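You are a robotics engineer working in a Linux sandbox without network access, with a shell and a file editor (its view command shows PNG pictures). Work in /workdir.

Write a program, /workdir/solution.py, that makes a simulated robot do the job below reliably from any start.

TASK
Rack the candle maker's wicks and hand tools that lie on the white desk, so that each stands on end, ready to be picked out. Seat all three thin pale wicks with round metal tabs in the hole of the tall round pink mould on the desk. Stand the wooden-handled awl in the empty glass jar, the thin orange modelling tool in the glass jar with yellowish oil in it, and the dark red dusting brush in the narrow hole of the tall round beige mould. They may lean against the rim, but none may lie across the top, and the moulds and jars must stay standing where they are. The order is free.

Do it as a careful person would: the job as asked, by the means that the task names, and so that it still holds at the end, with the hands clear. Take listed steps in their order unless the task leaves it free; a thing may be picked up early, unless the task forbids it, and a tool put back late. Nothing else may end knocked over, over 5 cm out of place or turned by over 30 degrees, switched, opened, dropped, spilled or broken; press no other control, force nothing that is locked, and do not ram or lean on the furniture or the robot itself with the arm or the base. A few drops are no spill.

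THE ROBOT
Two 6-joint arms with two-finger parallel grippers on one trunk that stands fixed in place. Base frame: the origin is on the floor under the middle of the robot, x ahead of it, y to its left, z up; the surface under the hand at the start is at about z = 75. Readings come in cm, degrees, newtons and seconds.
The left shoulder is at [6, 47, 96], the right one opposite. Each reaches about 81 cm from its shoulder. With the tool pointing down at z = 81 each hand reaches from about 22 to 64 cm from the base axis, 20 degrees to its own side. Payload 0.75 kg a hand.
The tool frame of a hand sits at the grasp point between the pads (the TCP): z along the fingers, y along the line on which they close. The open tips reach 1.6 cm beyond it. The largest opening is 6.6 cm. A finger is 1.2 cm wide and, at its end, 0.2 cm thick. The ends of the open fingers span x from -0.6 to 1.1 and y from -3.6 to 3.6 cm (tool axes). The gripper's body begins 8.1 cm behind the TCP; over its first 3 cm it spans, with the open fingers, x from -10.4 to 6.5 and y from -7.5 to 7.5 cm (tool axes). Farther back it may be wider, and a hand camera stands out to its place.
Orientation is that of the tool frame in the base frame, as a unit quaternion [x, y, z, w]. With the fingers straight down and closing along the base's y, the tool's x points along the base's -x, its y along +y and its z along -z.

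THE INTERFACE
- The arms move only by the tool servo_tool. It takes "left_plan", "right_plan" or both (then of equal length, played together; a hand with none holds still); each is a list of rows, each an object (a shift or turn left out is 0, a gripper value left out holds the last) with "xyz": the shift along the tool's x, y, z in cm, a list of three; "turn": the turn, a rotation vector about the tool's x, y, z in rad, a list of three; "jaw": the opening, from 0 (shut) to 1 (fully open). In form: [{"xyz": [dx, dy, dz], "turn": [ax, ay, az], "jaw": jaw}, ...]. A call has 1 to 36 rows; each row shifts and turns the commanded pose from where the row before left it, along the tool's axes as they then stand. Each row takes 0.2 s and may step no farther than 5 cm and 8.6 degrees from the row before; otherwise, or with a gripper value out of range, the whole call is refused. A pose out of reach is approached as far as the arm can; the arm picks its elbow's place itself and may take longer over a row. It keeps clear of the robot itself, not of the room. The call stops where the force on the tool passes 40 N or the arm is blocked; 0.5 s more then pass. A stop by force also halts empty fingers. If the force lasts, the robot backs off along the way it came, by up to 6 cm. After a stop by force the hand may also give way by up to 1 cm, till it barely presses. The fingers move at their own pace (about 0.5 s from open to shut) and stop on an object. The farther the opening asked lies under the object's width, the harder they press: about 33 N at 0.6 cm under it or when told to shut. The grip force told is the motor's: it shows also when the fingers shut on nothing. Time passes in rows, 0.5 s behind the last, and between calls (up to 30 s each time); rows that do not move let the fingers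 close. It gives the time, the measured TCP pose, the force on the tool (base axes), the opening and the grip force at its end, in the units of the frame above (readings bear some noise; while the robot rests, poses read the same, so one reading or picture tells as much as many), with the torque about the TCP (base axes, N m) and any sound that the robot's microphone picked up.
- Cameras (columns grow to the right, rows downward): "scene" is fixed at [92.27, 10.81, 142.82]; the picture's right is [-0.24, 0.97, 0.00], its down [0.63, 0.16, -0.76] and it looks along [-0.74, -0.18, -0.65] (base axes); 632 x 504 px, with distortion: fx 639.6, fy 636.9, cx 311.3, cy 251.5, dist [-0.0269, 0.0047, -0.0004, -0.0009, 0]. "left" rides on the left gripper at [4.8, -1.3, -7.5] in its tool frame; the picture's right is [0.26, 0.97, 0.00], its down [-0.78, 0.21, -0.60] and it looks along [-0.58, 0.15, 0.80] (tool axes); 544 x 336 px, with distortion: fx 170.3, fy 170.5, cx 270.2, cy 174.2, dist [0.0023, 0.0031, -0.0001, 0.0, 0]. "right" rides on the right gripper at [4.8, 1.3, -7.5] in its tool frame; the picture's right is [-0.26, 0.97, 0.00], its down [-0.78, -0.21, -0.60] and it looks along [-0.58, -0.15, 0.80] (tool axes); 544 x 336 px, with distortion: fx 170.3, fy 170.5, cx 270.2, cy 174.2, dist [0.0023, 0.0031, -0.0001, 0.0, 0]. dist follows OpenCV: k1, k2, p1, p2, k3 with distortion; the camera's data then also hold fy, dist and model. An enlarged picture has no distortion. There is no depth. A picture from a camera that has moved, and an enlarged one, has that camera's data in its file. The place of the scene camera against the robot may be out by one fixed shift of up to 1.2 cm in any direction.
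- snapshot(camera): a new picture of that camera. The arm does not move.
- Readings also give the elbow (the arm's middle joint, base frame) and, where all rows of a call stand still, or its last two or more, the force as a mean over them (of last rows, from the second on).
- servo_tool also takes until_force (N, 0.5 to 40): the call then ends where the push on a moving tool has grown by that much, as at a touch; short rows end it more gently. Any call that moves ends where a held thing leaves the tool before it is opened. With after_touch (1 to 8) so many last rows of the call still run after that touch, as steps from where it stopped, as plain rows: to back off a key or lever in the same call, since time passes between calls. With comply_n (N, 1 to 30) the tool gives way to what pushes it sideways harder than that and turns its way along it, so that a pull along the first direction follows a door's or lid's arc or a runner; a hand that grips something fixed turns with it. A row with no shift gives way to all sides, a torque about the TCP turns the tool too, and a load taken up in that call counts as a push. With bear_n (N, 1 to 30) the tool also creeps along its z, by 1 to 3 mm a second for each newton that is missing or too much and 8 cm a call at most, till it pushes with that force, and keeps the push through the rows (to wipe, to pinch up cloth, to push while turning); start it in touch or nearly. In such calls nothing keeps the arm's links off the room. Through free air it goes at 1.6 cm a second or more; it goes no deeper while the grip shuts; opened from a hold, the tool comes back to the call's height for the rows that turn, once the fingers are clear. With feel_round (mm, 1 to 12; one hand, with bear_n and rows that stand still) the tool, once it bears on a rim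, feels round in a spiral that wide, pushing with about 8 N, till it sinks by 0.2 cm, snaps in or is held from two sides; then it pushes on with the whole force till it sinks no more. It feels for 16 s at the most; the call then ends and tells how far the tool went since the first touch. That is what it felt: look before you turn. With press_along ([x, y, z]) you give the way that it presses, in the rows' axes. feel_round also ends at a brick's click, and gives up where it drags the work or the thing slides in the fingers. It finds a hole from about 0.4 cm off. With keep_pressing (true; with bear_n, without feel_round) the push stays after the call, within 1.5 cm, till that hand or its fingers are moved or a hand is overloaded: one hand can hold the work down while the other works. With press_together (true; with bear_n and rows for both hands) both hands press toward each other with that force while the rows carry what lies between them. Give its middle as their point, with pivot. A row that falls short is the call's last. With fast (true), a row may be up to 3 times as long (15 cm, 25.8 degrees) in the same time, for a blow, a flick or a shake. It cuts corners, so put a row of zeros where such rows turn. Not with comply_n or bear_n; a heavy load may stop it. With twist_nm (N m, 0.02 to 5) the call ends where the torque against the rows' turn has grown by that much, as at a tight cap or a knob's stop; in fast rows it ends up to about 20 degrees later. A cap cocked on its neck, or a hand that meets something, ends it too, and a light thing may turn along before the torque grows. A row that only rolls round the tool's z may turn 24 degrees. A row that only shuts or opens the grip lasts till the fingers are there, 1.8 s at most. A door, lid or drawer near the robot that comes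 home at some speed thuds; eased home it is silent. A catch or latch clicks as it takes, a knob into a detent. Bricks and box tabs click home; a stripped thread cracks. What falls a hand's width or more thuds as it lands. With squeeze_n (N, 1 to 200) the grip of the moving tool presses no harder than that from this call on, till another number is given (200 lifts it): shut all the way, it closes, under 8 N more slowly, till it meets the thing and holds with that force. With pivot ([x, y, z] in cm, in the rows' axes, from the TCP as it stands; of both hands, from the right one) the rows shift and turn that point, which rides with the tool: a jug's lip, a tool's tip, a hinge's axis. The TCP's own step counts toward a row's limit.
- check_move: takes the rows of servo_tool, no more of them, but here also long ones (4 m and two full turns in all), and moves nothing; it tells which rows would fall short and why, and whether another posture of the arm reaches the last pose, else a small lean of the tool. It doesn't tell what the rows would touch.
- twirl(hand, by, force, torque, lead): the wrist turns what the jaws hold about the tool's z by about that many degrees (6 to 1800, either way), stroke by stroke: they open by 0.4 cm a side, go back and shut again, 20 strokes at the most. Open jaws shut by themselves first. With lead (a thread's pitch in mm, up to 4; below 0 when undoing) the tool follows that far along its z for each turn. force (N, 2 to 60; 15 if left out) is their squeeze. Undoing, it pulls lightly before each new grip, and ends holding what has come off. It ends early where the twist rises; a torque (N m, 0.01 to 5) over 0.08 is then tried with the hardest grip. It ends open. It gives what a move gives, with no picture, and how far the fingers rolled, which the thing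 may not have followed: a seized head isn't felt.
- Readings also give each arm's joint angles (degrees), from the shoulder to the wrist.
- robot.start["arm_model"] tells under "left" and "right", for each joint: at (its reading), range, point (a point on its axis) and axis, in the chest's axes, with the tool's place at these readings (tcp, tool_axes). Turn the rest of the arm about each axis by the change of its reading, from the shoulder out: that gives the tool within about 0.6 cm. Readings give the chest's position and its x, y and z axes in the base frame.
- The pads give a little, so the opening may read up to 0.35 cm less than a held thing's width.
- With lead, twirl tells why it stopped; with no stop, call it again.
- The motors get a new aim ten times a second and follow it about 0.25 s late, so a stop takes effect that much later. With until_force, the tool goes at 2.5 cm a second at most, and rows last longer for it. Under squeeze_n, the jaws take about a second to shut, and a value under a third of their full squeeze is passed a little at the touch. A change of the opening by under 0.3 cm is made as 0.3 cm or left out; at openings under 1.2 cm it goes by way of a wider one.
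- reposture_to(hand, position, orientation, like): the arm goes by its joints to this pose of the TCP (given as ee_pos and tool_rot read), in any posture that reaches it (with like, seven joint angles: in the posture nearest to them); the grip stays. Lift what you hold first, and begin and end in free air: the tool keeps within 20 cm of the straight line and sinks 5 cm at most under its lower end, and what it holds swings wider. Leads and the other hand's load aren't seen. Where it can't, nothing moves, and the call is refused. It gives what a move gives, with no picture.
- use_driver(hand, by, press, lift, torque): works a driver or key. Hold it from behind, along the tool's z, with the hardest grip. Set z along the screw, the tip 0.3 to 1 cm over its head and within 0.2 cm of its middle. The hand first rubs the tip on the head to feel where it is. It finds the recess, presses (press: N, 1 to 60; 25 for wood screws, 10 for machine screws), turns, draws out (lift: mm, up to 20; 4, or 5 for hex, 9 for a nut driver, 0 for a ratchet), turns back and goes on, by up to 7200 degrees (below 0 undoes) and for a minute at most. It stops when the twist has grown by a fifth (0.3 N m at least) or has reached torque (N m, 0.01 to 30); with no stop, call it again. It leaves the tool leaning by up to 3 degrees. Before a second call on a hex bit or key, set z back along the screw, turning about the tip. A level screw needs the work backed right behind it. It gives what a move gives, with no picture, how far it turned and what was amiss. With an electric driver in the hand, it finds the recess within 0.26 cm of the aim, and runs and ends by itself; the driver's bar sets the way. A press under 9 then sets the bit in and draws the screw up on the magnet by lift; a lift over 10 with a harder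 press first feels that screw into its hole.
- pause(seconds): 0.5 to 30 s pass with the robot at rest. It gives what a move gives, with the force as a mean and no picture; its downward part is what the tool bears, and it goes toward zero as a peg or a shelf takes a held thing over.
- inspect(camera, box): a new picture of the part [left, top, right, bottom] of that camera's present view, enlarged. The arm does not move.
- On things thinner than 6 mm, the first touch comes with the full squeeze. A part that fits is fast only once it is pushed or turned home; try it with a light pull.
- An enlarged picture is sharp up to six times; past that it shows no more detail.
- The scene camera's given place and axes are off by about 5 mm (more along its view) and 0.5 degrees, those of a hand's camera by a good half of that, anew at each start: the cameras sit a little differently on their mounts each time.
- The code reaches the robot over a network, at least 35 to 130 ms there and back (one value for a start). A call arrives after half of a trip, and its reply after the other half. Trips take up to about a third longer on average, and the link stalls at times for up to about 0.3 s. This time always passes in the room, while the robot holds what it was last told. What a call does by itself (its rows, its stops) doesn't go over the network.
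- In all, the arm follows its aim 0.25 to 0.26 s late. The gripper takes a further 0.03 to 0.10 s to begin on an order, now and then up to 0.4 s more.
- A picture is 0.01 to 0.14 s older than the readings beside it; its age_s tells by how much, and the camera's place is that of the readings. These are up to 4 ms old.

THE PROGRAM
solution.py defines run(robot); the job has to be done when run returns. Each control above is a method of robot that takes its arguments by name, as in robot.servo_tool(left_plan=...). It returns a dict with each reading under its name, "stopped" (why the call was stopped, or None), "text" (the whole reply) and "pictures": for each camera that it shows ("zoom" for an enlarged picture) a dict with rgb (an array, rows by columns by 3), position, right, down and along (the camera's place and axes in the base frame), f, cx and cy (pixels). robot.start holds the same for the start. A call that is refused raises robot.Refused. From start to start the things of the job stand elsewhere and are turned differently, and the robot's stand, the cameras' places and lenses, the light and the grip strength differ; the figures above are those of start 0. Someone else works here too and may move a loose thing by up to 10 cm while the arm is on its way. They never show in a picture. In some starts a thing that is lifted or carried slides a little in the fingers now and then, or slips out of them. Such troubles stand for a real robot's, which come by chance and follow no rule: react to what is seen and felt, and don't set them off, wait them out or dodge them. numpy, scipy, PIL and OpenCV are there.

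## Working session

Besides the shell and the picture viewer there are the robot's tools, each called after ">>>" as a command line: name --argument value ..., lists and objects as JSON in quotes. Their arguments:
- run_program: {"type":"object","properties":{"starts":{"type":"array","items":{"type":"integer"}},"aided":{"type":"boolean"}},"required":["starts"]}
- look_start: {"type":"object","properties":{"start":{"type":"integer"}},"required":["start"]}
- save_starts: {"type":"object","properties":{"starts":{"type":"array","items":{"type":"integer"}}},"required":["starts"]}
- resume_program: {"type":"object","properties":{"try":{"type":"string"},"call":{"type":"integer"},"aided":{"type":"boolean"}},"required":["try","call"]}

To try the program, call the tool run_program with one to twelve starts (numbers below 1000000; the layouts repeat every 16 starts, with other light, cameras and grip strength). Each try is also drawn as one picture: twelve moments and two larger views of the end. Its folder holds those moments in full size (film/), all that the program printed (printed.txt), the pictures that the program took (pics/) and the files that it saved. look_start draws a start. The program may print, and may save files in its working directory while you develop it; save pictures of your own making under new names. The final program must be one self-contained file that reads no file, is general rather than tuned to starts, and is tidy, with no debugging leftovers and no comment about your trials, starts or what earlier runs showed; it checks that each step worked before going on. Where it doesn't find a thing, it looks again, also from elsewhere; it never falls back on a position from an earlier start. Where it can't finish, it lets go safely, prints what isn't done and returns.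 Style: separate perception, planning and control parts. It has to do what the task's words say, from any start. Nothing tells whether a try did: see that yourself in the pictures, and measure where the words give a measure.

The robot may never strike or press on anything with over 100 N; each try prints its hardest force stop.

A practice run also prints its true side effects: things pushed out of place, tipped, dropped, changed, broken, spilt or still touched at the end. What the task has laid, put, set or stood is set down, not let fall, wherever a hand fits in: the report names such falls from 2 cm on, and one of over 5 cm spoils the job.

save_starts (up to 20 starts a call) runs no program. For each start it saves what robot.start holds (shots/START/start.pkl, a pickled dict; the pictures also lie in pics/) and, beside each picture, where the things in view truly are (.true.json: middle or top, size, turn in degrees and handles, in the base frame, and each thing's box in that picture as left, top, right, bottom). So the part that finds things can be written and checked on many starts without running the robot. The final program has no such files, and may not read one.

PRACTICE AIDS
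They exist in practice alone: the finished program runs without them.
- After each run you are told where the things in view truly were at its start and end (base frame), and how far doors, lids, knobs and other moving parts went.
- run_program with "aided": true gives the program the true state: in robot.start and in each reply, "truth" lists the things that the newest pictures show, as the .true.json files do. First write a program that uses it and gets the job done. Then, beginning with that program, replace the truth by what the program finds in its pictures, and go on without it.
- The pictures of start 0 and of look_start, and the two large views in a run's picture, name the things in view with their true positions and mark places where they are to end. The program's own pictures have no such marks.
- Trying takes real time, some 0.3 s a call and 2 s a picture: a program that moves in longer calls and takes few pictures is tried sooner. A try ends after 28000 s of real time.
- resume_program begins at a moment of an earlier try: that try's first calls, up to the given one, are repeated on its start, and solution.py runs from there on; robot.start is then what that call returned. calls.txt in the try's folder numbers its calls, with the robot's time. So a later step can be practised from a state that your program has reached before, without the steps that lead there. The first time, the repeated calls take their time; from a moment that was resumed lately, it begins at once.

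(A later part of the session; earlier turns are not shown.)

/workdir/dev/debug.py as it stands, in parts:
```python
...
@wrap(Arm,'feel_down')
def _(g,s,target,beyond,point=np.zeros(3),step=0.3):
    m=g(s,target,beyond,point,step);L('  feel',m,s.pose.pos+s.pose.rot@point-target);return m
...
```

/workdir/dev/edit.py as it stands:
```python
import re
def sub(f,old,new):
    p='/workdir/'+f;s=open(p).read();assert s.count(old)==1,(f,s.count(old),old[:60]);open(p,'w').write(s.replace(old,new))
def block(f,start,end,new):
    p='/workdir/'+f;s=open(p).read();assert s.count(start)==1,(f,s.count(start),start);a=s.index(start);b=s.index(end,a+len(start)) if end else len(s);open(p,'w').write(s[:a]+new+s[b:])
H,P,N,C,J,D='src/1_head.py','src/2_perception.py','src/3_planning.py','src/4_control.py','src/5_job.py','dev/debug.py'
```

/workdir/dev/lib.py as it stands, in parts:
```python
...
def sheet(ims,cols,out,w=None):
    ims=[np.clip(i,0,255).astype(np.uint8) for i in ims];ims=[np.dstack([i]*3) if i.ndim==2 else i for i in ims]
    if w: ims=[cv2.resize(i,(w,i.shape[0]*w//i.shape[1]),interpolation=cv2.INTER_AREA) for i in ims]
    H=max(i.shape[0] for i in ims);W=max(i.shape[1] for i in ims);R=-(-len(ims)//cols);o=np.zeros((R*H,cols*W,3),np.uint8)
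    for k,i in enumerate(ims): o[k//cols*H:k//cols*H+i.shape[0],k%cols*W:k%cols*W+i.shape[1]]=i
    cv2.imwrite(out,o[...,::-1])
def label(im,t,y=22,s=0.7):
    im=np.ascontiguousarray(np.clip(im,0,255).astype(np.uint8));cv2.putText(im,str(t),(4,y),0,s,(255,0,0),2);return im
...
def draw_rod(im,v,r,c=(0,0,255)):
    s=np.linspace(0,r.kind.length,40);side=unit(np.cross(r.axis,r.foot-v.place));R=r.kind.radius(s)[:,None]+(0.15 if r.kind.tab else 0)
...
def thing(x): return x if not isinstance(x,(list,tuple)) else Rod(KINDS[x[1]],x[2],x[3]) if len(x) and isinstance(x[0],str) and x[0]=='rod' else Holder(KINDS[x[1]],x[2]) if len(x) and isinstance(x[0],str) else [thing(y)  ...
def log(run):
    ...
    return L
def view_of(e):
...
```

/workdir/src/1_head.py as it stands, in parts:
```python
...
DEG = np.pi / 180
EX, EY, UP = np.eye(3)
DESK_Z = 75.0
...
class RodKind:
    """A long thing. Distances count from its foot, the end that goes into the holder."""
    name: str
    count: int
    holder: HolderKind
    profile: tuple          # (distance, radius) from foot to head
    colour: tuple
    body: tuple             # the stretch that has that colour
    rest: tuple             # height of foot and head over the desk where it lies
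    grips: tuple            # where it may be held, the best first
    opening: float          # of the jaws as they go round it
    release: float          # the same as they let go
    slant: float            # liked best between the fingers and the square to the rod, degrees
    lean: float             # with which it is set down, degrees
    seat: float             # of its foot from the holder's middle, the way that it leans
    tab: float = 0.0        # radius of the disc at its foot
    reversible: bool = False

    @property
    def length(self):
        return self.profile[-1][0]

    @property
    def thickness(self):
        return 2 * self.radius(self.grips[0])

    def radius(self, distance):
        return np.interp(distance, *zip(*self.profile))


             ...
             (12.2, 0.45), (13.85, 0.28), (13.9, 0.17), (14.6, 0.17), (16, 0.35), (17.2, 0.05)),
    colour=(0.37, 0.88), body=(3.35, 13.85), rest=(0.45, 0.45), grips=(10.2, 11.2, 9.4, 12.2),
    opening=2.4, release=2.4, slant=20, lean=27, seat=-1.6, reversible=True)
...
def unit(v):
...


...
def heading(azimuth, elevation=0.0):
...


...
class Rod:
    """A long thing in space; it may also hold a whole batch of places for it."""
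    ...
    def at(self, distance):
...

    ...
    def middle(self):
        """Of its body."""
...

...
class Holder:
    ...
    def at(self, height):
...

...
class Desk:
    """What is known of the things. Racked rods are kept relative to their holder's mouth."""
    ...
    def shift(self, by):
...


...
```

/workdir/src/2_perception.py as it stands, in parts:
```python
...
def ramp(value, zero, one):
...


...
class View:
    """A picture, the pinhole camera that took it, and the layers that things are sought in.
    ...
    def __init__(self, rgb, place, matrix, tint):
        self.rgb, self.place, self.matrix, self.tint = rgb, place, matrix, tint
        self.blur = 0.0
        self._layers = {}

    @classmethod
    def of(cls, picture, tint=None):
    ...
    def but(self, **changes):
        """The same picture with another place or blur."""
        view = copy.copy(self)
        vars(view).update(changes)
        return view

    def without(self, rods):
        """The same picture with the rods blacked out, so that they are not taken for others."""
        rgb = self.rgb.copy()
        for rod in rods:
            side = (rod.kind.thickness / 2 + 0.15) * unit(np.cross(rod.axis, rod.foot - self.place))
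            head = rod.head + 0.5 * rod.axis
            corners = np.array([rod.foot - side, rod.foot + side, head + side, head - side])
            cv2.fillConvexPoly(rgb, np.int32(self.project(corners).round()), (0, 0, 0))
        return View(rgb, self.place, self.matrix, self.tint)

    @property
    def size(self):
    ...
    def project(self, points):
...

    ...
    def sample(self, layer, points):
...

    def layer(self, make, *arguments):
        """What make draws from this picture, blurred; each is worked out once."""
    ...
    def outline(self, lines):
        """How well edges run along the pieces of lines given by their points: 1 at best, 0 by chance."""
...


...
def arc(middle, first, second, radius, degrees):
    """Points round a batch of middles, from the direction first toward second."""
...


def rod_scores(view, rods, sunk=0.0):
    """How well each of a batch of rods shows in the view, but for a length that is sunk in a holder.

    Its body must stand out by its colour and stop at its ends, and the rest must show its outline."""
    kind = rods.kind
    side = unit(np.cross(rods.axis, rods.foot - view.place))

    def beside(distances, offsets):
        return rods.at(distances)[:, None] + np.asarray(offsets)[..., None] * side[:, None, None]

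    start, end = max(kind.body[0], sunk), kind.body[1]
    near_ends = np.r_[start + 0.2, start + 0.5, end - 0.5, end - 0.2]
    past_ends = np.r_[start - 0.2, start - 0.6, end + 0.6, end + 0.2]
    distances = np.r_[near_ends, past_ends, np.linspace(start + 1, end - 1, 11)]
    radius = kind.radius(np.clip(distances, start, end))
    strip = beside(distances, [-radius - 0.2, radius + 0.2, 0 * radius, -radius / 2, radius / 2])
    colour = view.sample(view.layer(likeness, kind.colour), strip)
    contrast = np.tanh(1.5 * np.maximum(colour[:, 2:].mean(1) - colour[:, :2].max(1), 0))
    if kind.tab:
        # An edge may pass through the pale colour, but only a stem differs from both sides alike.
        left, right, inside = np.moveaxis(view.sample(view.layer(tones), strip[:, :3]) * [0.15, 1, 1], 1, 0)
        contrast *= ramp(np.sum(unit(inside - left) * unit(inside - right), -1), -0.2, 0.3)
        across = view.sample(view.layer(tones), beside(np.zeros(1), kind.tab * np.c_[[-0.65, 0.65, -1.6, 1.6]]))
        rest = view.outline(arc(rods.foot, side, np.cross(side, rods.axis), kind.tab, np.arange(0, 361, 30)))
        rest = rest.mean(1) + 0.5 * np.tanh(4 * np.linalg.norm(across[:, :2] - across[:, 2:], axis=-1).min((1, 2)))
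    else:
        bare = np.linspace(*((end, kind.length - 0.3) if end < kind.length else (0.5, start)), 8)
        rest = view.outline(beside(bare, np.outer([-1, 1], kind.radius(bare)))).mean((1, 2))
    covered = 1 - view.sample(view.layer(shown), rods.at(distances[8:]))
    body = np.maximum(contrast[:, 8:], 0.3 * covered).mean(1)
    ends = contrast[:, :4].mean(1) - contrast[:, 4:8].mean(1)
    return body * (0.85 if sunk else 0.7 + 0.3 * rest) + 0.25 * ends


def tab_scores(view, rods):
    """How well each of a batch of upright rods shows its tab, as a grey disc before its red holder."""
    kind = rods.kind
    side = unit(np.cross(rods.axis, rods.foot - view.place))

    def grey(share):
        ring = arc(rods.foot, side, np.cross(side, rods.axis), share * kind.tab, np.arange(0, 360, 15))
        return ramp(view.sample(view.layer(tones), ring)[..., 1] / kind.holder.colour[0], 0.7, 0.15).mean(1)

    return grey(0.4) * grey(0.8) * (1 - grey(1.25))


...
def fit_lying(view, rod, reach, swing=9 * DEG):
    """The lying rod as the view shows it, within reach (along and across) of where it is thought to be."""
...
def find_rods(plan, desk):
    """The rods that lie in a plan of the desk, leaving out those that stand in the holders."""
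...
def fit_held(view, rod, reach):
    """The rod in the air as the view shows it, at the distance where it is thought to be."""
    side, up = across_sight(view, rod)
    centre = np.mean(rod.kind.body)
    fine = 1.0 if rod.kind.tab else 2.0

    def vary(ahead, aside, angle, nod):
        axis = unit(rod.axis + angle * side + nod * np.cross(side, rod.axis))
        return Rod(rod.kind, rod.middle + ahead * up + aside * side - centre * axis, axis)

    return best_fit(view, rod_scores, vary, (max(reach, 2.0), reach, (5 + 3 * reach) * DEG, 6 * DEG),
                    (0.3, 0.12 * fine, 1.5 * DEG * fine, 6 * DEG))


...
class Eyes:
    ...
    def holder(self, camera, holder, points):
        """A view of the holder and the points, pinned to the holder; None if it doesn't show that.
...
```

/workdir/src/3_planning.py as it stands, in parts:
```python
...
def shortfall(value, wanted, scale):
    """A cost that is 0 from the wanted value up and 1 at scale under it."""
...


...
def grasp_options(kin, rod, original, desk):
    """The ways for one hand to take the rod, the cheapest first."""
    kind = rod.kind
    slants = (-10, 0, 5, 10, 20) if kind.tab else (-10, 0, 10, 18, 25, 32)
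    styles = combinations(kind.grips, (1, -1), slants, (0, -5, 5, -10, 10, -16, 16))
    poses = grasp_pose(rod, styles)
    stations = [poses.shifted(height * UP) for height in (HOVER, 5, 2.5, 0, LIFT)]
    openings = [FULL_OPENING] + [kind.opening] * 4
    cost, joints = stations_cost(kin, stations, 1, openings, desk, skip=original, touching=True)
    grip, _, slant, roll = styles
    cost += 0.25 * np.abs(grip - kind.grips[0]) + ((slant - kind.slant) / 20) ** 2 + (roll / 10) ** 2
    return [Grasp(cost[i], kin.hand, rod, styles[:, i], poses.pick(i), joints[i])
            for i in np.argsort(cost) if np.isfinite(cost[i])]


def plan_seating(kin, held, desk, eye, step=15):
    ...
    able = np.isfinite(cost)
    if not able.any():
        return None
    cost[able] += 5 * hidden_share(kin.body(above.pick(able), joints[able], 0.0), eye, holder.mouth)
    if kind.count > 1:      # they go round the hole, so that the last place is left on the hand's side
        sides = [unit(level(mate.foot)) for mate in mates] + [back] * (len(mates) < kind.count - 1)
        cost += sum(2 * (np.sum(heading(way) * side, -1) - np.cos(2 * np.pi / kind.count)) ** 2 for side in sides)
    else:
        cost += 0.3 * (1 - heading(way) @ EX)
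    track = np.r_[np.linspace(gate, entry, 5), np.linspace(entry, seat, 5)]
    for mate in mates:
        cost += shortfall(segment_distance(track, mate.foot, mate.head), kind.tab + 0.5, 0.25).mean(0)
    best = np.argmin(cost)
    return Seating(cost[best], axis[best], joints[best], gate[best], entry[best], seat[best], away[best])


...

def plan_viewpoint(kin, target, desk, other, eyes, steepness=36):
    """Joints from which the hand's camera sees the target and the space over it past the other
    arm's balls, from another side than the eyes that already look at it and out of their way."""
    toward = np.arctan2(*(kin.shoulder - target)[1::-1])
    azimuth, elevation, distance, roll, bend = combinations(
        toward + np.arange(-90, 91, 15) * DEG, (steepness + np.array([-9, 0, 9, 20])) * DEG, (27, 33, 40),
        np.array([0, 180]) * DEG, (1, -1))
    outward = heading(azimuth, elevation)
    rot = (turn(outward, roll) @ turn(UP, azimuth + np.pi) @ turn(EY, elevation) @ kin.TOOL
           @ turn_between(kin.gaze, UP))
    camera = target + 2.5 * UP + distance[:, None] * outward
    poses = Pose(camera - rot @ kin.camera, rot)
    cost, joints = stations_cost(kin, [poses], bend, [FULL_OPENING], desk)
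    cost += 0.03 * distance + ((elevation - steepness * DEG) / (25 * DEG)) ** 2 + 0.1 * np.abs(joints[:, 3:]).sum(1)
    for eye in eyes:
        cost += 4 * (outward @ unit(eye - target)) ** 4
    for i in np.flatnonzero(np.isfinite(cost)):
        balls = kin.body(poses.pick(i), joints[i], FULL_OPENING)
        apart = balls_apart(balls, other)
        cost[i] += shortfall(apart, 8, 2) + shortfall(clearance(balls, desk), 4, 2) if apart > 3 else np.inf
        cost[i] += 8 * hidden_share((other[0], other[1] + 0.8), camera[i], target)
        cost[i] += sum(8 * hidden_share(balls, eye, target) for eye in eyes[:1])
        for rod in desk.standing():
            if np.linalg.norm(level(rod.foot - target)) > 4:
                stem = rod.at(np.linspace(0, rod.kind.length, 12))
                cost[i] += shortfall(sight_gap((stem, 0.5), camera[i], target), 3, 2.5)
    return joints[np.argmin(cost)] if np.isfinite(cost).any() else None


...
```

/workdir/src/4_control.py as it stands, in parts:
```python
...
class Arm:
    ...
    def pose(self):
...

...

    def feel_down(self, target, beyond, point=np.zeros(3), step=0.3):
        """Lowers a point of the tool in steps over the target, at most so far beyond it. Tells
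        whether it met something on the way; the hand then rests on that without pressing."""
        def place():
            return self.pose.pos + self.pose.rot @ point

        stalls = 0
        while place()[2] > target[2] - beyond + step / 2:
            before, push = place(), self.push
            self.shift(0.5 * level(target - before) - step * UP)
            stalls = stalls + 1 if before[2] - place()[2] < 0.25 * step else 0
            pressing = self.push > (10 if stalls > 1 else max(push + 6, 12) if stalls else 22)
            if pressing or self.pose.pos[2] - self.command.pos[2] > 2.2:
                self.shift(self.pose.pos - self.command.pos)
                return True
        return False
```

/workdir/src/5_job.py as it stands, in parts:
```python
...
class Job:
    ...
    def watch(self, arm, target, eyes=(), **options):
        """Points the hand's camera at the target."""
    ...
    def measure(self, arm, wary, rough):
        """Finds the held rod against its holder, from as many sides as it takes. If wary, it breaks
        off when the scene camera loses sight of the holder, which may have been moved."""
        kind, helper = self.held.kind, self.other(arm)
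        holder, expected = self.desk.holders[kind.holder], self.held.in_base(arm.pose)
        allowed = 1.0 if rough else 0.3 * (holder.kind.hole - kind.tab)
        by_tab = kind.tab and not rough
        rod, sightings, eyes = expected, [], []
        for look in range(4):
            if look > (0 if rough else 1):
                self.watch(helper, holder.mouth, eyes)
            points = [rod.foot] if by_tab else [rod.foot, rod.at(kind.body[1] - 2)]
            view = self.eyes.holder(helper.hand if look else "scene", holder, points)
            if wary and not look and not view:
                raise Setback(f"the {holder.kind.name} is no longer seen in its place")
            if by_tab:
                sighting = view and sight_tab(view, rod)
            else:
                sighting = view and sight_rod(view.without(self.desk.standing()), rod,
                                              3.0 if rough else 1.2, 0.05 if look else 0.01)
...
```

>>> resume_program --try "020_start6" --call 187

```text
start 6: the program ran to its end; ended at 174 s after 24 calls; force stops 1, the hardest at 49 N; side effects: none; picture: runs/023_start6/film.png
truly, at the start (base frame, cm): tabbed wick middle [27.0, 25.0, 75.3], turned -90.0 degrees; tall pink tulip mould middle [52.5, 28.8, 78.0], turned -105.0 degrees; tabbed wick middle [37.0, 17.0, 75.4], turned -90.0 degrees; tabbed wick middle [27.0, 33.0, 75.3], turned -90.0 degrees; wooden awl middle [28.9, 4.5, 75.7], turned 0.0 degrees; empty candle jar middle [52.3, 2.5, 78.4], turned -44.0 degrees; orange modelling tool middle [37.5, -9.2, 75.5], turned -82.0 degrees; empty candle jar middle [53.3, 14.4, 78.4], turned -76.0 degrees; dusting brush middle [35.2, -34.1, 75.6], turned -129.0 degrees; tall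 rosebud mould middle [46.3, -10.0, 78.0], turned 129.0 degrees; warming plate middle [68.8, 31.3, 80.4], turned -88.0 degrees
truly, at the end (base frame, cm): tabbed wick middle [52.7, 29.4, 82.0], turned 163.0 degrees; tall pink tulip mould middle [52.5, 28.8, 78.0], turned -105.0 degrees; tabbed wick middle [52.3, 28.1, 82.0], turned -158.0 degrees; tabbed wick middle [27.1, 33.2, 75.3], turned -97.0 degrees; wooden awl middle [28.9, 4.5, 75.7], turned 0.0 degrees; empty candle jar middle [52.3, 2.5, 78.4], turned -44.0 degrees; orange modelling tool middle [37.5, -9.2, 75.5], turned -82.0 degrees; empty candle jar middle [53.3, 14.4, 78.4], turned -76.0 degrees; dusting brush middle [35.2, -34.1, 75.6], turned -129.0 degrees; tall rosebud mould middle [46.3, -10.0, 78.0], turned 129.0 degrees; small weighing cup middle [16.5, 72.5, 77.3], turned -90.0 degrees; warming plate middle [68.8, 31.3, 80.4], turned -88.0 degrees
truly, parts that move: fan button slides from 0 (shut) to 2 (open) mm: -0 at the start, -0 to -0 on the way, -0 at the end; fan rotor turns from 0 (shut) to 360 (open) degrees: 0 at the start, 0 to 0 on the way, 0 at the end
[24.07 33.26 77.42] 1.11 [3.8, -1.5, 6.9] 1.46
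[24.08 33.23 77.1 ] 0.33 [4.4, -1.7, 7.9] 1.46
[24.07 33.24 76.77] 0.36 [4.4, -1.2, 6.5] 1.46
[24.06 33.23 76.63] 0.20 [2.6, -0.6, 16.6] 1.48
[24.08 33.21 76.62] -0.09 [-1.9, 2.5, 37.9] 1.57
[24.07 33.21 76.62] -0.39 [-0.7, 3.4, 21.8] 1.54
True
[24.05 33.58 76.62] 0.00 [-4.3, -0.6, -0.7] 0.39
stopped in row 1 (left hand): the force on the tool passed its limit at 49 N (th
[24.05 33.55 76.63] -0.01 [-4.1, 0.6, 1.5] 1.46
[23.66 33.98 80.06] -3.44 [-1.6, 1.9, -11.8] 1.46
[24.26 33.14 79.12] 1.50 [-5.2, 7.0, 5.0] 1.46
[24.54 32.9  77.69] 1.40 [3.6, -0.9, 7.7] 1.46
[24.32 33.01 77.52] -0.12 [3.9, -1.7, 7.9] 1.46
[24.19 33.08 77.24] -0.04 [4.3, -1.1, 7.3] 1.46
[24.06 33.14 77.05] -0.05 [2.9, -2.5, 8.1] 1.46
[24.   33.18 76.9 ] -0.10 [2.2, -2.9, 7.1] 1.46
[24.   33.31 76.68] -0.08 [1.4, -3.0, 6.9] 1.46
[24.   33.27 76.63] -0.23 [-2.6, -1.2, 16.6] 1.48
[24.01 33.25 76.62] -0.42 [-4.2, 3.7, 31.5] 1.54
[23.92 33.37 76.63] -0.63 [-6.7, 3.6, 0.0] 1.46
True
[23.9  33.36 76.63] -0.01 [-3.7, 0.1, 0.9] 0.11
[23.91 33.35 76.63] -0.01 [-3.7, 0.7, 0.6] 1.51
[23.54 33.67 80.14] -3.52 [-2.7, 0.7, -10.8] 1.51
[24.13 33.21 79.09] 1.53 [-6.7, 5.8, 3.8] 1.51
```

```bash
cd /workdir && rm -rf src_bak3 && cp -r src src_bak3 && cat > tmp/e.py <<'EOF'
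exec(open('/workdir/dev/edit.py').read())
# --- control
block(C,"            stalls = stalls + 1 if before[2]","        return False\n",'''            headway = (before[2] - place()[2]) / step
            stalls = stalls + 1 if headway < 0.25 else 0
            pressing = self.push > (10 if stalls > 1 else max(push + 6, 12) if headway < 0.7 else 22)
            if pressing or self.pose.pos[2] - self.command.pos[2] > 2.2:
                self.shift(self.pose.pos - self.command.pos)
                if self.push > 14:
                    self.shift(0.2 * UP)
                return True
''')
sub(C,"point=np.zeros(3), step=0.3):","point=np.zeros(3), step=0.25):")
sub(D,"point=np.zeros(3),step=0.3):","point=np.zeros(3),step=0.25):")
# --- things
sub(H,"grips=(10.2, 11.2, 9.4, 12.2)","grips=(10.2, 9.4, 11.0)")
# --- perception: mask instead of paint
sub(P,'''        self.blur = 0.0
        self._layers = {}
''','''        self.blur = 0.0
        self.free = np.ones(rgb.shape[:2], np.float32)      # 0 where the picture is accounted for
        self._layers = {}
''')
sub(P,'"""The same picture with another place or blur."""','"""The same picture with another camera, blur or mask."""')
block(P,"    def without(self, rods):","    @property\n    def size",'''    def without(self, rods):
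        """The same picture with the rods masked, so that they are not taken for others."""
        free = self.free.copy()
        for rod in rods:
            side = (rod.kind.thickness / 2 + 0.15) * unit(np.cross(rod.axis, rod.foot - self.place))
            head = rod.head + 0.5 * rod.axis
            corners = np.array([rod.foot - side, rod.foot + side, head + side, head - side])
            cv2.fillConvexPoly(free, np.int32(self.project(corners).round()), 0.0)
        return self.but(free=free)

''')
block(P,"def rod_scores(","def tab_scores",'''def rod_scores(view, rods, sunk=0.0):
    """How well each of a batch of rods shows in the view, but for a length that is sunk in a holder.

    Its body must stand out by its colour and stop at its ends, and the rest must show its outline."""
    kind = rods.kind
    side = np.cross(rods.axis, unit(rods.foot - view.place))
    side, sine = unit(side), max(np.linalg.norm(side, axis=-1).mean(), 0.3)

    def beside(distances, offsets):
        return rods.at(distances)[:, None] + np.asarray(offsets)[..., None] * side[:, None, None]

    start, end = max(kind.body[0], sunk), kind.body[1]
    before, after = kind.radius([start, end]) * np.sqrt(max(sine ** -2 - 1, 0))     # as the ends bulge to the eye
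    near_ends = np.r_[start + 0.2, start + 0.5, end - 0.5, end - 0.2]
    past_ends = np.r_[start - before - np.array([0.2, 0.6]), end + after + np.array([0.6, 0.2])]
    distances = np.r_[near_ends, past_ends, np.linspace(start + 1, end - 1, 11)]
    radius = kind.radius(np.clip(distances, start, end))
    strip = beside(distances, [-radius - 0.2, radius + 0.2, 0 * radius, -radius / 2, radius / 2])
    colour = view.sample(view.layer(likeness, kind.colour), strip)
    free = view.sample(view.free, strip[:, 2])
    contrast = free * np.tanh(1.5 * np.maximum(colour[:, 2:].mean(1) - colour[:, :2].max(1), 0))
    if kind.tab:
        # An edge may pass through the pale colour, but only a stem differs from both sides alike.
        left, right, inside = np.moveaxis(view.sample(view.layer(tones), strip[:, :3]) * [0.15, 1, 1], 1, 0)
        contrast *= ramp(np.sum(unit(inside - left) * unit(inside - right), -1), -0.2, 0.3)
        across = view.sample(view.layer(tones), beside(np.zeros(1), kind.tab * np.c_[[-0.65, 0.65, -1.6, 1.6]]))
        rest = view.outline(arc(rods.foot, side, np.cross(side, rods.axis), kind.tab, np.arange(0, 361, 30)))
        rest = rest.mean(1) + 0.5 * np.tanh(4 * np.linalg.norm(across[:, :2] - across[:, 2:], axis=-1).min((1, 2)))
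    else:
        bare = np.linspace(*((end, kind.length - 0.3) if end < kind.length else (0.5, start)), 8)
        rest = view.outline(beside(bare, np.outer([-1, 1], kind.radius(bare)))).mean((1, 2))
    covered = 1 - free * view.sample(view.layer(shown), strip[:, 2])
    body = np.maximum(contrast[:, 8:], 0.3 * covered[:, 8:]).mean(1)
    ends = ((contrast[:, :4] - contrast[:, 4:8]) * (1 - 0.7 * covered[:, 4:8])).mean(1)
    return body * (0.85 if sunk else 0.7 + 0.3 * rest) + 0.25 * ends


''')
sub(P,'''(5 + 3 * reach) * DEG, 6 * DEG),
                    (0.3, 0.12 * fine, 1.5 * DEG * fine, 6 * DEG))''','''(5 + 3 * reach) * DEG, 4 * DEG),
                    (0.3, 0.12 * fine, 1.5 * DEG * fine, 4 * DEG))''')
EOF
python tmp/e.py && cat > dev/t_held.py <<'EOF'
from lib import *
ims=[];n=0
for run in sorted(glob.glob('/workdir/runs/'+sys.argv[1])):
    for e in log(os.path.basename(run)):
        if e['tag']!='held': continue
        rod,reach=thing(e['args'])
        if rod.kind.name not in sys.argv[2].split(','): continue
        v=view_of(e);f=fit_held(v,rod,reach)
        im=np.ascontiguousarray(v.rgb.astype(np.uint8));draw_rod(im,v,f)
        ang=np.degrees(np.arccos(abs(rod.axis@unit(rod.middle-v.place))))
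        if len(sys.argv)<4 or eval(sys.argv[3]): ims.append(label(im,'%s c%d %.2f a%.0f'%(e['run'][4:],e['c'],f.score,ang),s=0.9))
sheet(ims[:30],6,'/workdir/tmp/a.png',330);print(len(ims))
EOF
cd dev && time python t_held.py '020_start*' awl 'v.size[0]>600'
```

```text
20
real	0m7.394s
user	0m13.831s
sys	0m0.568s
```

View /workdir/tmp/a.png

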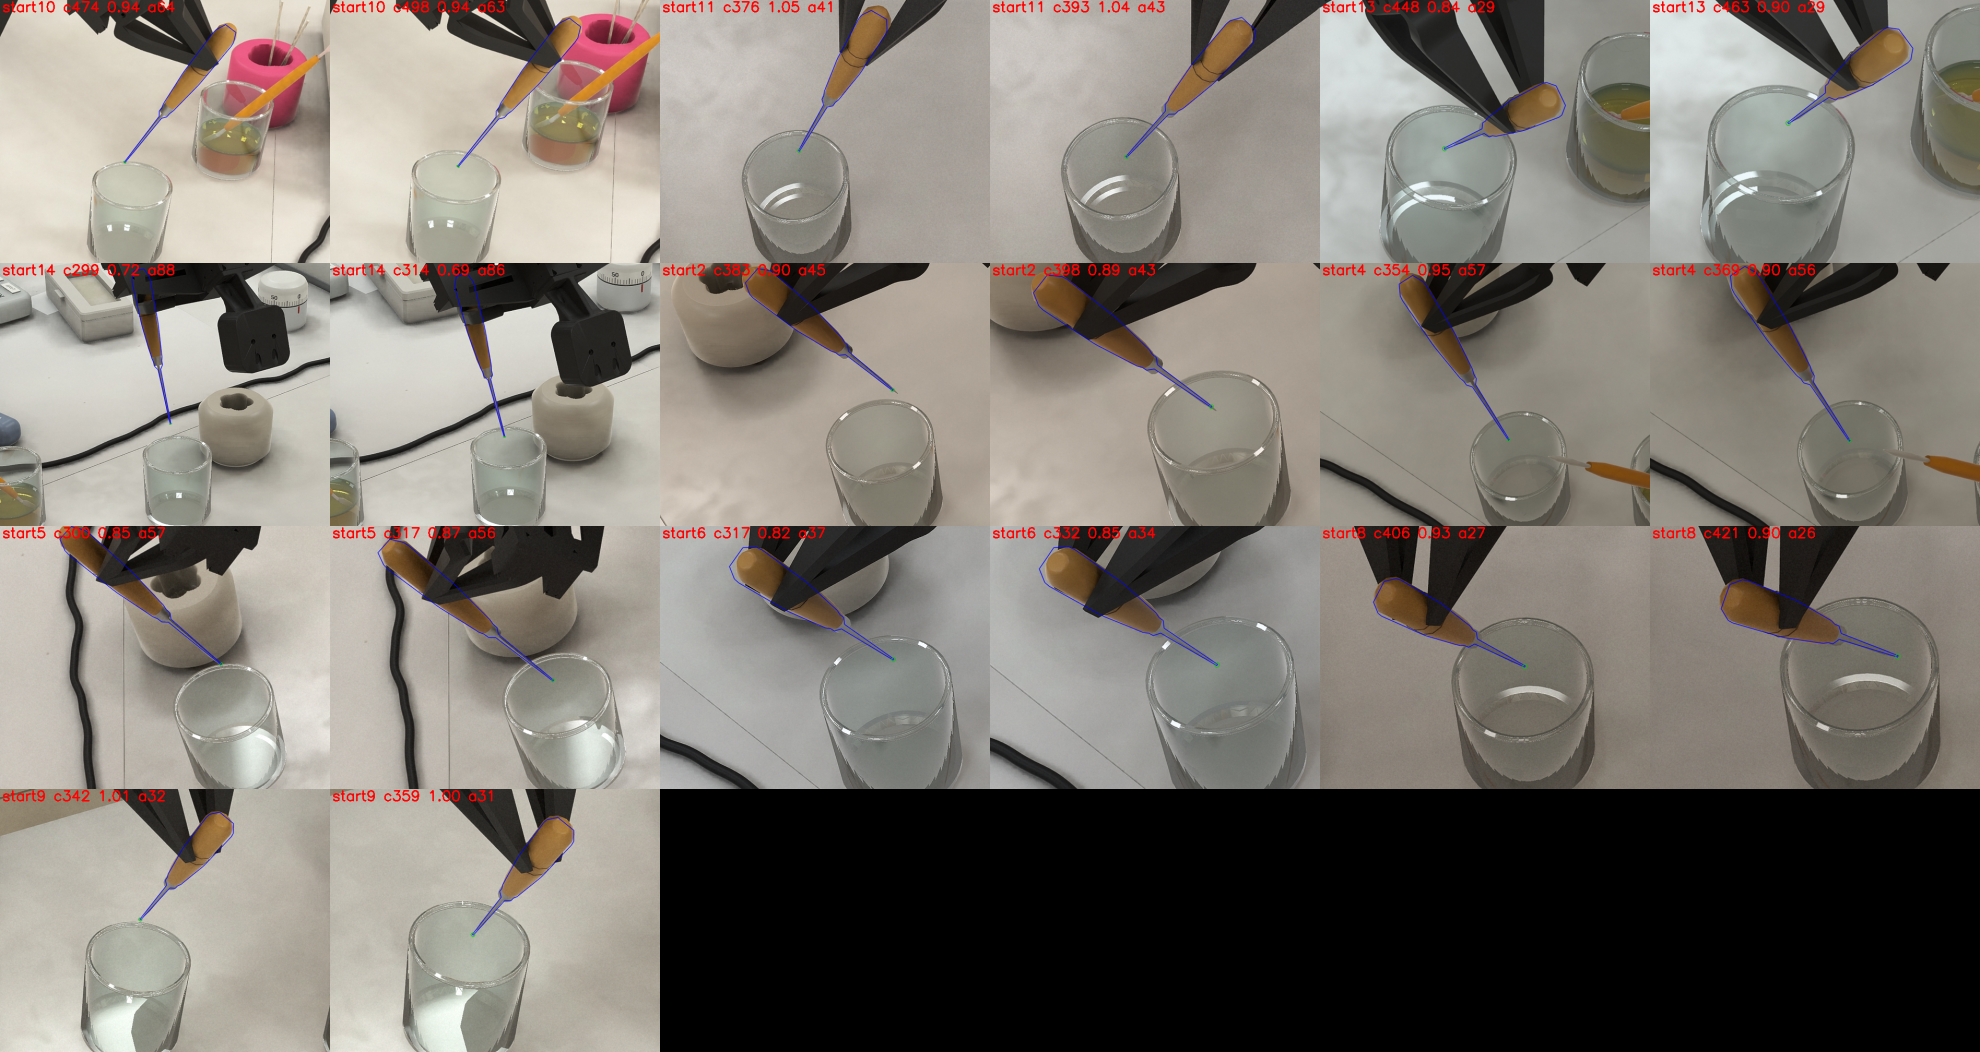

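```bash
cd /workdir && cat > dev/t_cmp.py <<'EOF'
from lib import *
import types
old=types.ModuleType('old');sys.modules['old']=old;exec(''.join(open('/workdir/%s/%s'%(sys.argv[2],f)).read() for f in ['1_head.py','2_perception.py']),old.__dict__)
OK={k.name:k for k in old.ROD_KINDS}
ims=[];S={}
for run in sorted(glob.glob('/workdir/runs/'+sys.argv[1])):
    for e in log(os.path.basename(run)):
        if e['tag'] not in('held','close'): continue
        rod,reach=thing(e['args']);v=view_of(e);ov=old.View(v.rgb,v.place,v.matrix,v.tint);orod=old.Rod(OK[rod.kind.name],rod.foot,rod.axis)
        if e['tag']=='held': f=fit_held(v,rod,reach);g=old.fit_held(ov,orod,reach)
        else: f=fit_lying(v.but(blur=0.7),rod,(reach,reach));g=old.fit_lying(ov.but(blur=0.7),orod,(reach,reach))
        d=np.linalg.norm(np.cross(f.foot-g.foot,unit(f.foot-v.place)));S.setdefault((e['tag'],rod.kind.name),[]).append((d,f.score,g.score))
        if d>0.55:
            im=np.ascontiguousarray(v.rgb.astype(np.uint8));draw_rod(im,v,f);draw_rod(im,v,g,(255,0,0))
            ims.append(label(im,'%s c%d %.2f/%.2f d%.1f'%(e['run'][4:],e['c'],f.score,g.score,d),s=0.9))
for k,a in S.items(): a=np.array(a);print(k,len(a),'d',np.percentile(a[:,0],[50,90,100]),'new',np.percentile(a[:,1],[0,10,50]),'old',np.percentile(a[:,2],[0,10,50]))
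sheet(ims[:20],5,'/workdir/tmp/a.png',390);print(len(ims))
EOF
cd dev && time python t_cmp.py '020_start*' src_bak3
```

```text
('close', 'wick') 86 d [0.   0.74 1.52] new [0.58 0.61 0.66] old [0.58 0.61 0.7 ]
('held', 'wick') 62 d [0.02 0.08 2.96] new [0.47 0.7  0.95] old [0.47 0.73 0.97]
('close', 'modelling tool') 24 d [0.   0.11 0.33] new [0.86 0.92 1.  ] old [0.9  0.92 0.96]
('held', 'modelling tool') 44 d [0.06 0.2  2.35] new [0.32 0.52 0.74] old [0.32 0.52 0.78]
('close', 'awl') 25 d [0.04 0.2  0.4 ] new [0.8  0.85 1.02] old [0.82 0.9  1.  ]
('held', 'awl') 44 d [0.11 0.74 3.09] new [0.32 0.52 0.84] old [0.32 0.54 0.84]
('close', 'brush') 26 d [0.   0.24 0.64] new [0.85 0.9  0.99] old [0.86 0.88 1.  ]
('held', 'brush') 46 d [0.09 0.45 1.2 ] new [0.46 0.59 0.83] old [0.54 0.63 0.86]
28
real	2m52.559s
user	5m30.863s
sys	0m10.428s
```

View /workdir/tmp/a.png

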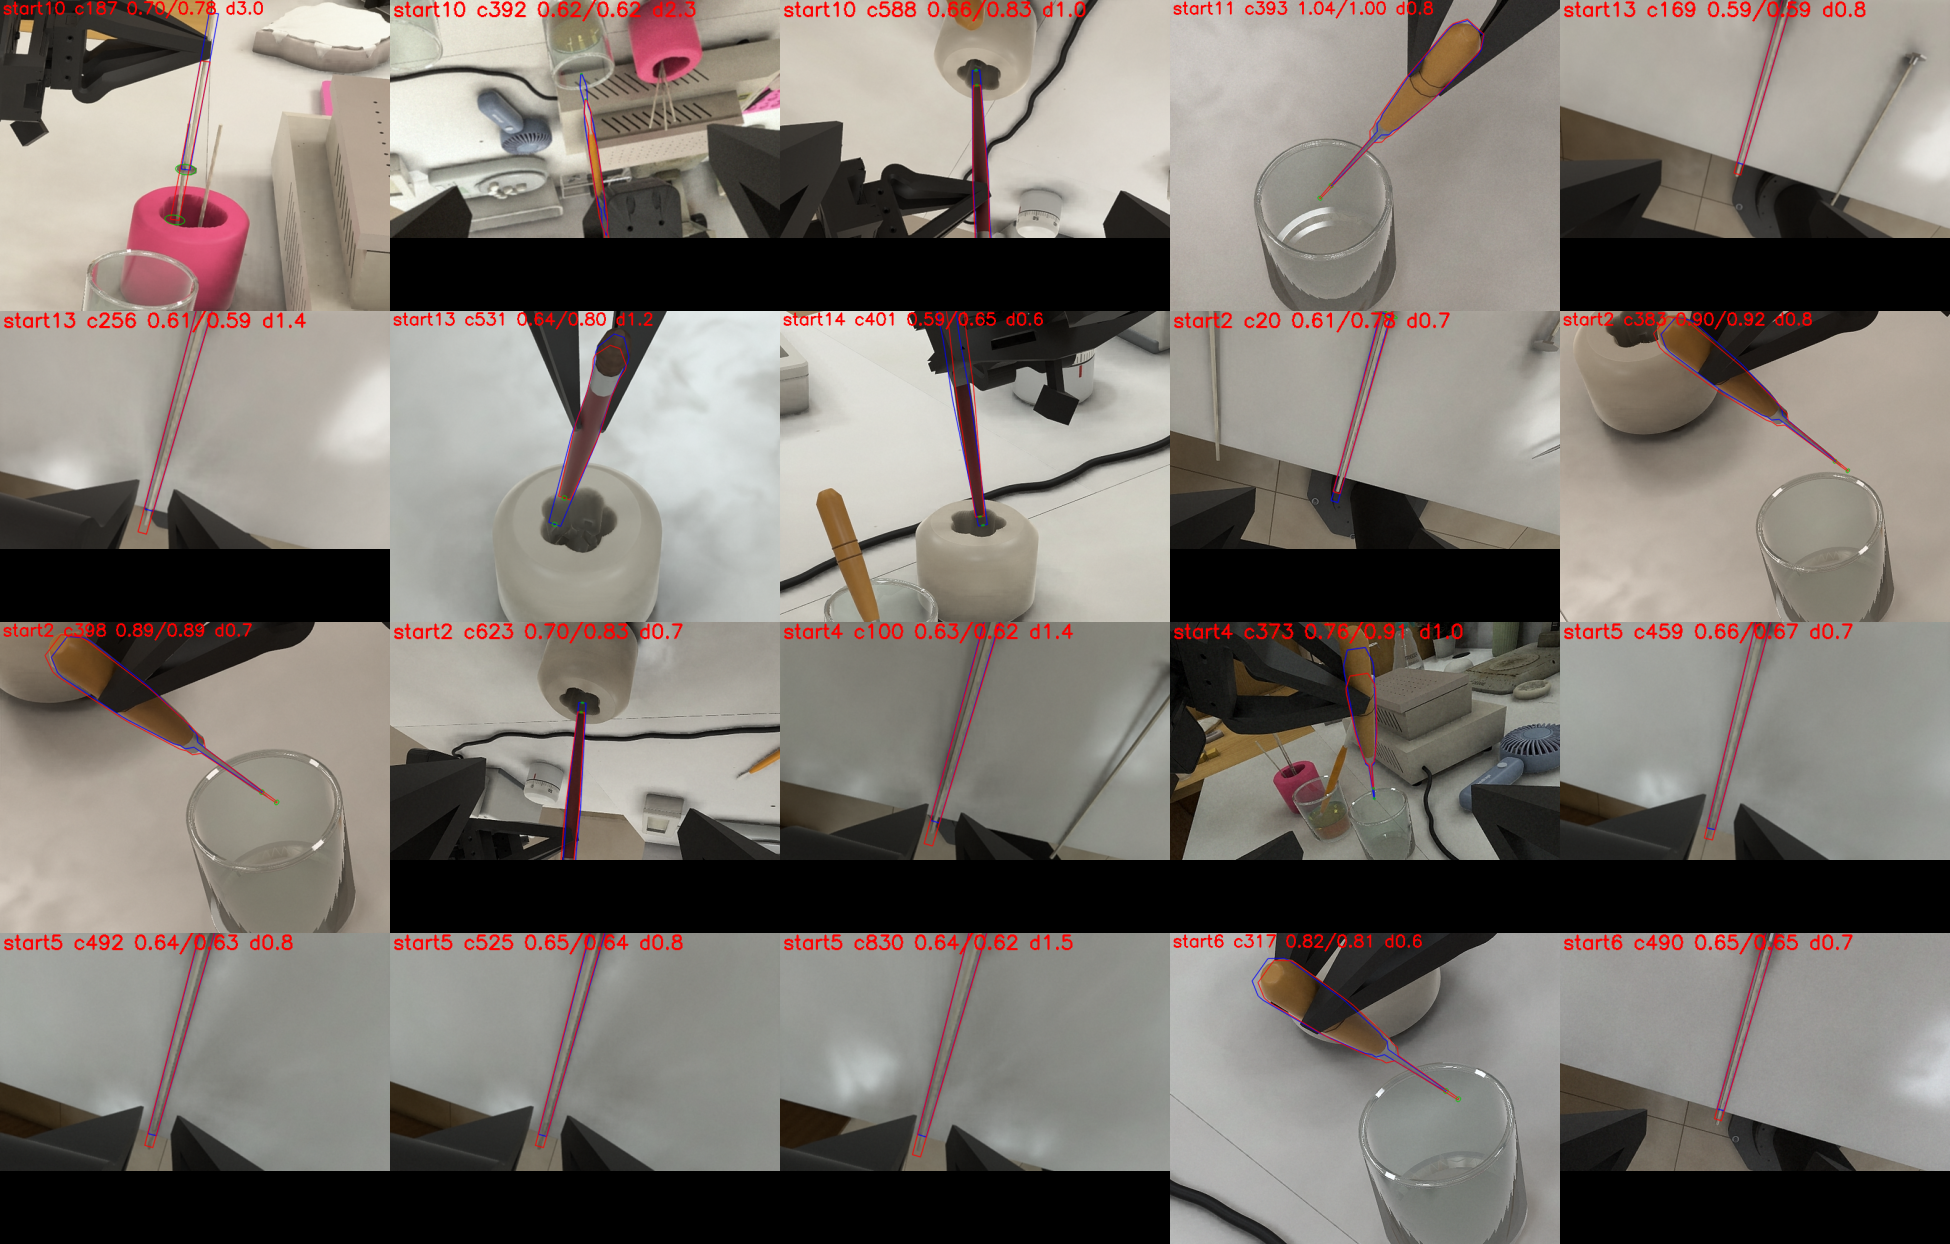

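```bash
cd /workdir && cat > tmp/e.py <<'EOF'
exec(open('/workdir/dev/edit.py').read())
sub(P,'''    covered = 1 - free * view.sample(view.layer(shown), strip[:, 2])
    body = np.maximum(contrast[:, 8:], 0.3 * covered[:, 8:]).mean(1)
    ends = ((contrast[:, :4] - contrast[:, 4:8]) * (1 - 0.7 * covered[:, 4:8])).mean(1)
''','''    covered = 1 - free * view.sample(view.layer(shown), strip[:, 2])
    body = np.maximum(contrast, 0.3 * covered)[:, 8:].mean(1)
    ends = (contrast[:, :4] * free[:, 4:8] - contrast[:, 4:8]).mean(1)
''')
sub(P,'''    before, after = kind.radius([start, end]) * np.sqrt(max(sine ** -2 - 1, 0))     # as the ends bulge to the eye
''','')
sub(P,"    past_ends = np.r_[start - before - np.array([0.2, 0.6]), end + after + np.array([0.6, 0.2])]\n",
"    past_ends = np.r_[start, start, end, end] + np.r_[-0.2, -0.6, 0.6, 0.2] / sine ** 2     # seen end-on, they bulge\n")
sub(P,"axis=-1).mean(), 0.3)","axis=-1).mean(), 0.4)")
EOF
python tmp/e.py; cd dev && sed -i "s/if e\['tag'\] not in('held','close')/if e['tag'] not in sys.argv[3].split(',')/; s/d>0.55/d>0.45/" t_cmp.py && time python t_cmp.py '020_start*' src_bak3 held
```

```text
('held', 'wick') 62 d [0.02 0.06 2.88] new [0.47 0.7  0.97] old [0.47 0.73 0.97]
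('held', 'modelling tool') 44 d [0.05 0.15 2.35] new [0.32 0.52 0.72] old [0.32 0.52 0.78]
('held', 'awl') 44 d [0.1  0.57 3.09] new [0.32 0.52 0.84] old [0.32 0.54 0.84]
('held', 'brush') 46 d [0.04 0.19 1.24] new [0.54 0.63 0.86] old [0.54 0.63 0.86]
13
real	2m11.105s
user	4m11.025s
sys	0m9.187s
```

View /workdir/tmp/a.png

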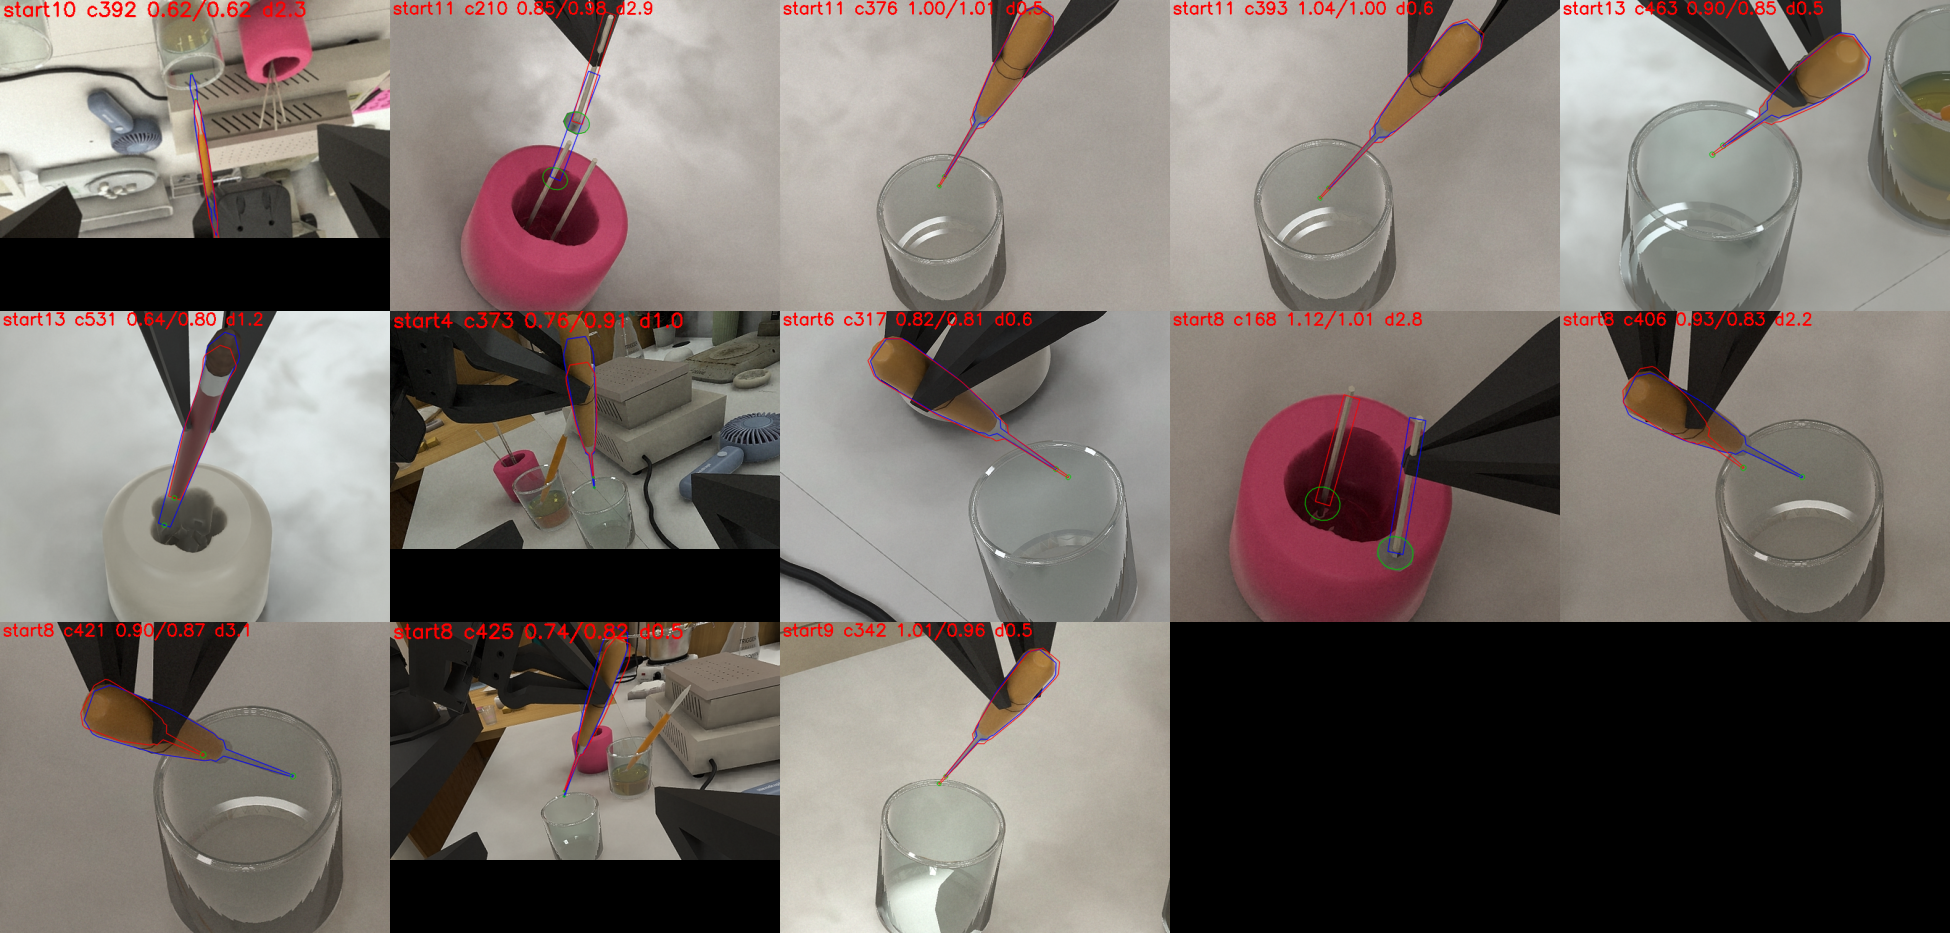

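```bash
cd /workdir && cat > tmp/e.py <<'EOF'
exec(open('/workdir/dev/edit.py').read())
# --- planning
sub(N,'''    cost += 0.25 * np.abs(grip - kind.grips[0]) + ((slant - kind.slant) / 20) ** 2 + (roll / 10) ** 2
''','''    meeting = (kind.opening / 2 + 0.2) * np.sin((np.abs(roll) + 4) * DEG)       # height at which the tips shut
    cost += 0.25 * np.abs(grip - kind.grips[0]) + ((slant - kind.slant) / 20) ** 2 + (roll / 15) ** 2
    cost += 4 * (meeting / (rod.at(grip)[:, 2] - DESK_Z)) ** 4
''')
sub(N,'''        cost += 0.3 * (1 - heading(way) @ EX)
''','''        cost += 0.3 * (1 - heading(way) @ EX) + shortfall(np.arccos(axis @ unit(eye - holder.mouth)) / DEG, 42, 15)
''')
block(N,"def plan_viewpoint(","    toward = np.arctan2",'''def plan_viewpoint(kin, target, desk, other, eyes, axis=UP, steepness=36):
    """Joints from which the hand's camera sees the target and the space over it past the other
    arm's balls, from another side of the axis than the eyes that already look, and out of their way."""
''')
sub(N,'''        cost += 4 * (outward @ unit(eye - target)) ** 4
''','''        cost += 6 * (outward @ unit(eye - target)) ** 4
        cost += 2 * (unit(np.cross(axis, outward)) @ unit(np.cross(axis, eye - target))) ** 4
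''')
sub(J,"self.watch(helper, holder.mouth, eyes)\n            points","self.watch(helper, holder.mouth, eyes, axis=expected.axis)\n            points")
sub(J,"        allowed = 1.0 if rough else 0.3 * (holder.kind.hole - kind.tab)\n","        allowed = 1.0 if rough else 0.25 * (holder.kind.hole - kind.tab - 0.5 * max(kind.seat, 0))\n")
EOF
python tmp/e.py; grep -h "measured fine" runs/020_*/out.txt | grep "true tilt [0-9]" | sed 's/.*doubt//' | sort -n | cut -c1-70 | awk 'NR%2==0 || NR>28'; cat > dev/t_false.py <<'EOF'
from lib import *
for run in sorted(glob.glob('/workdir/runs/'+sys.argv[1])):
    L=log(os.path.basename(run));d=Desk();out=[]
    P=[i for i,e in enumerate(L) if e['tag']=='plan'];i=P[-1]
    for e in L[i:]:
        if e['tag']=='stand':
            h,known=thing(e['args'])
            if h.kind not in d.holders: d.holders[h.kind]=h;d.racked+=known
    if len(d.holders)<4: continue
    Desk.missing=lambda s,k:k.count
    print(os.path.basename(run),len(d.racked),[(r.kind.name,round(float(r.score),2),r.middle[:2].round()) for r in find_rods(view_of(L[i]),d)],flush=True)
EOF
cd dev; time python t_false.py '020_start*'
```

```text
 0.12 mis 0.0 tilt 0.5 ERR [-0.13  0.01  0.02] true tilt 1 anchor [ 0.
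 0.12 mis 0.1 tilt 0.5 ERR [ 0.3  -0.1   0.05] true tilt 5 anchor [0.3
 0.12 mis 0.2 tilt 0.6 ERR [-0.06 -0.07  0.1 ] true tilt 0 anchor [0.6
 0.13 mis 0.0 tilt 0.9 ERR [-0.13 -0.05  0.13] true tilt 1 anchor [-0.
 0.13 mis 0.1 tilt 0.7 ERR [-0.08 -0.02  0.02] true tilt 1 anchor [-0.
 0.14 mis 0.0 tilt 0.2 ERR [-0.01  0.11  0.03] true tilt 1 anchor [ 0.
 0.14 mis 0.0 tilt 0.7 ERR [0.02 0.11 0.09] true tilt 0 anchor [ 0.5 -
 0.14 mis 0.0 tilt 2.4 ERR [-0.06  0.15  0.12] true tilt 3 anchor [-0.
 0.15 mis 0.0 tilt 1.1 ERR [-0.03 -0.01  0.03] true tilt 1 anchor [0.6
 0.15 mis 0.2 tilt 2.7 ERR [0.18 0.17 0.01] true tilt 3 anchor [-0.2 -
 0.16 mis 0.0 tilt 0.1 ERR [0.13 0.51 0.22] true tilt 5 anchor [-0.3 -
 0.16 mis 0.1 tilt 0.1 ERR [-0.24  0.09  0.08] true tilt 1 anchor [ 0.
 0.16 mis 0.1 tilt 0.5 ERR [-0.06  0.27  0.14] true tilt 4 anchor [-0.
 0.17 mis 0.0 tilt 0.2 ERR [-0.11  0.11  0.06] true tilt 1 anchor [ 0.
 0.17 mis 0.0 tilt 0.3 ERR [ 0.02 -0.17  0.09] true tilt 3 anchor [0.6
 0.17 mis 0.0 tilt 0.6 ERR [ 0.01 -0.16  0.18] true tilt 0 anchor [ 0.
 0.38 mis 0.5 tilt 2.8 ERR [ 0.03  0.99 -0.44] true tilt 1 anchor [ 0.
 0.39 mis 0.2 tilt 0.7 ERR [ 0.06  0.63 -0.16] true tilt 1 anchor [ 0.
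020_start10 6 []
020_start11 6 []
020_start13 6 []
020_start14 6 [('wick', 0.88, array([32., 28.]))]
020_start4 6 []
020_start5 6 []
020_start6 6 []
020_start8 6 []
020_start9 6 []
real	0m14.132s
user	0m18.295s
sys	0m0.597s
```

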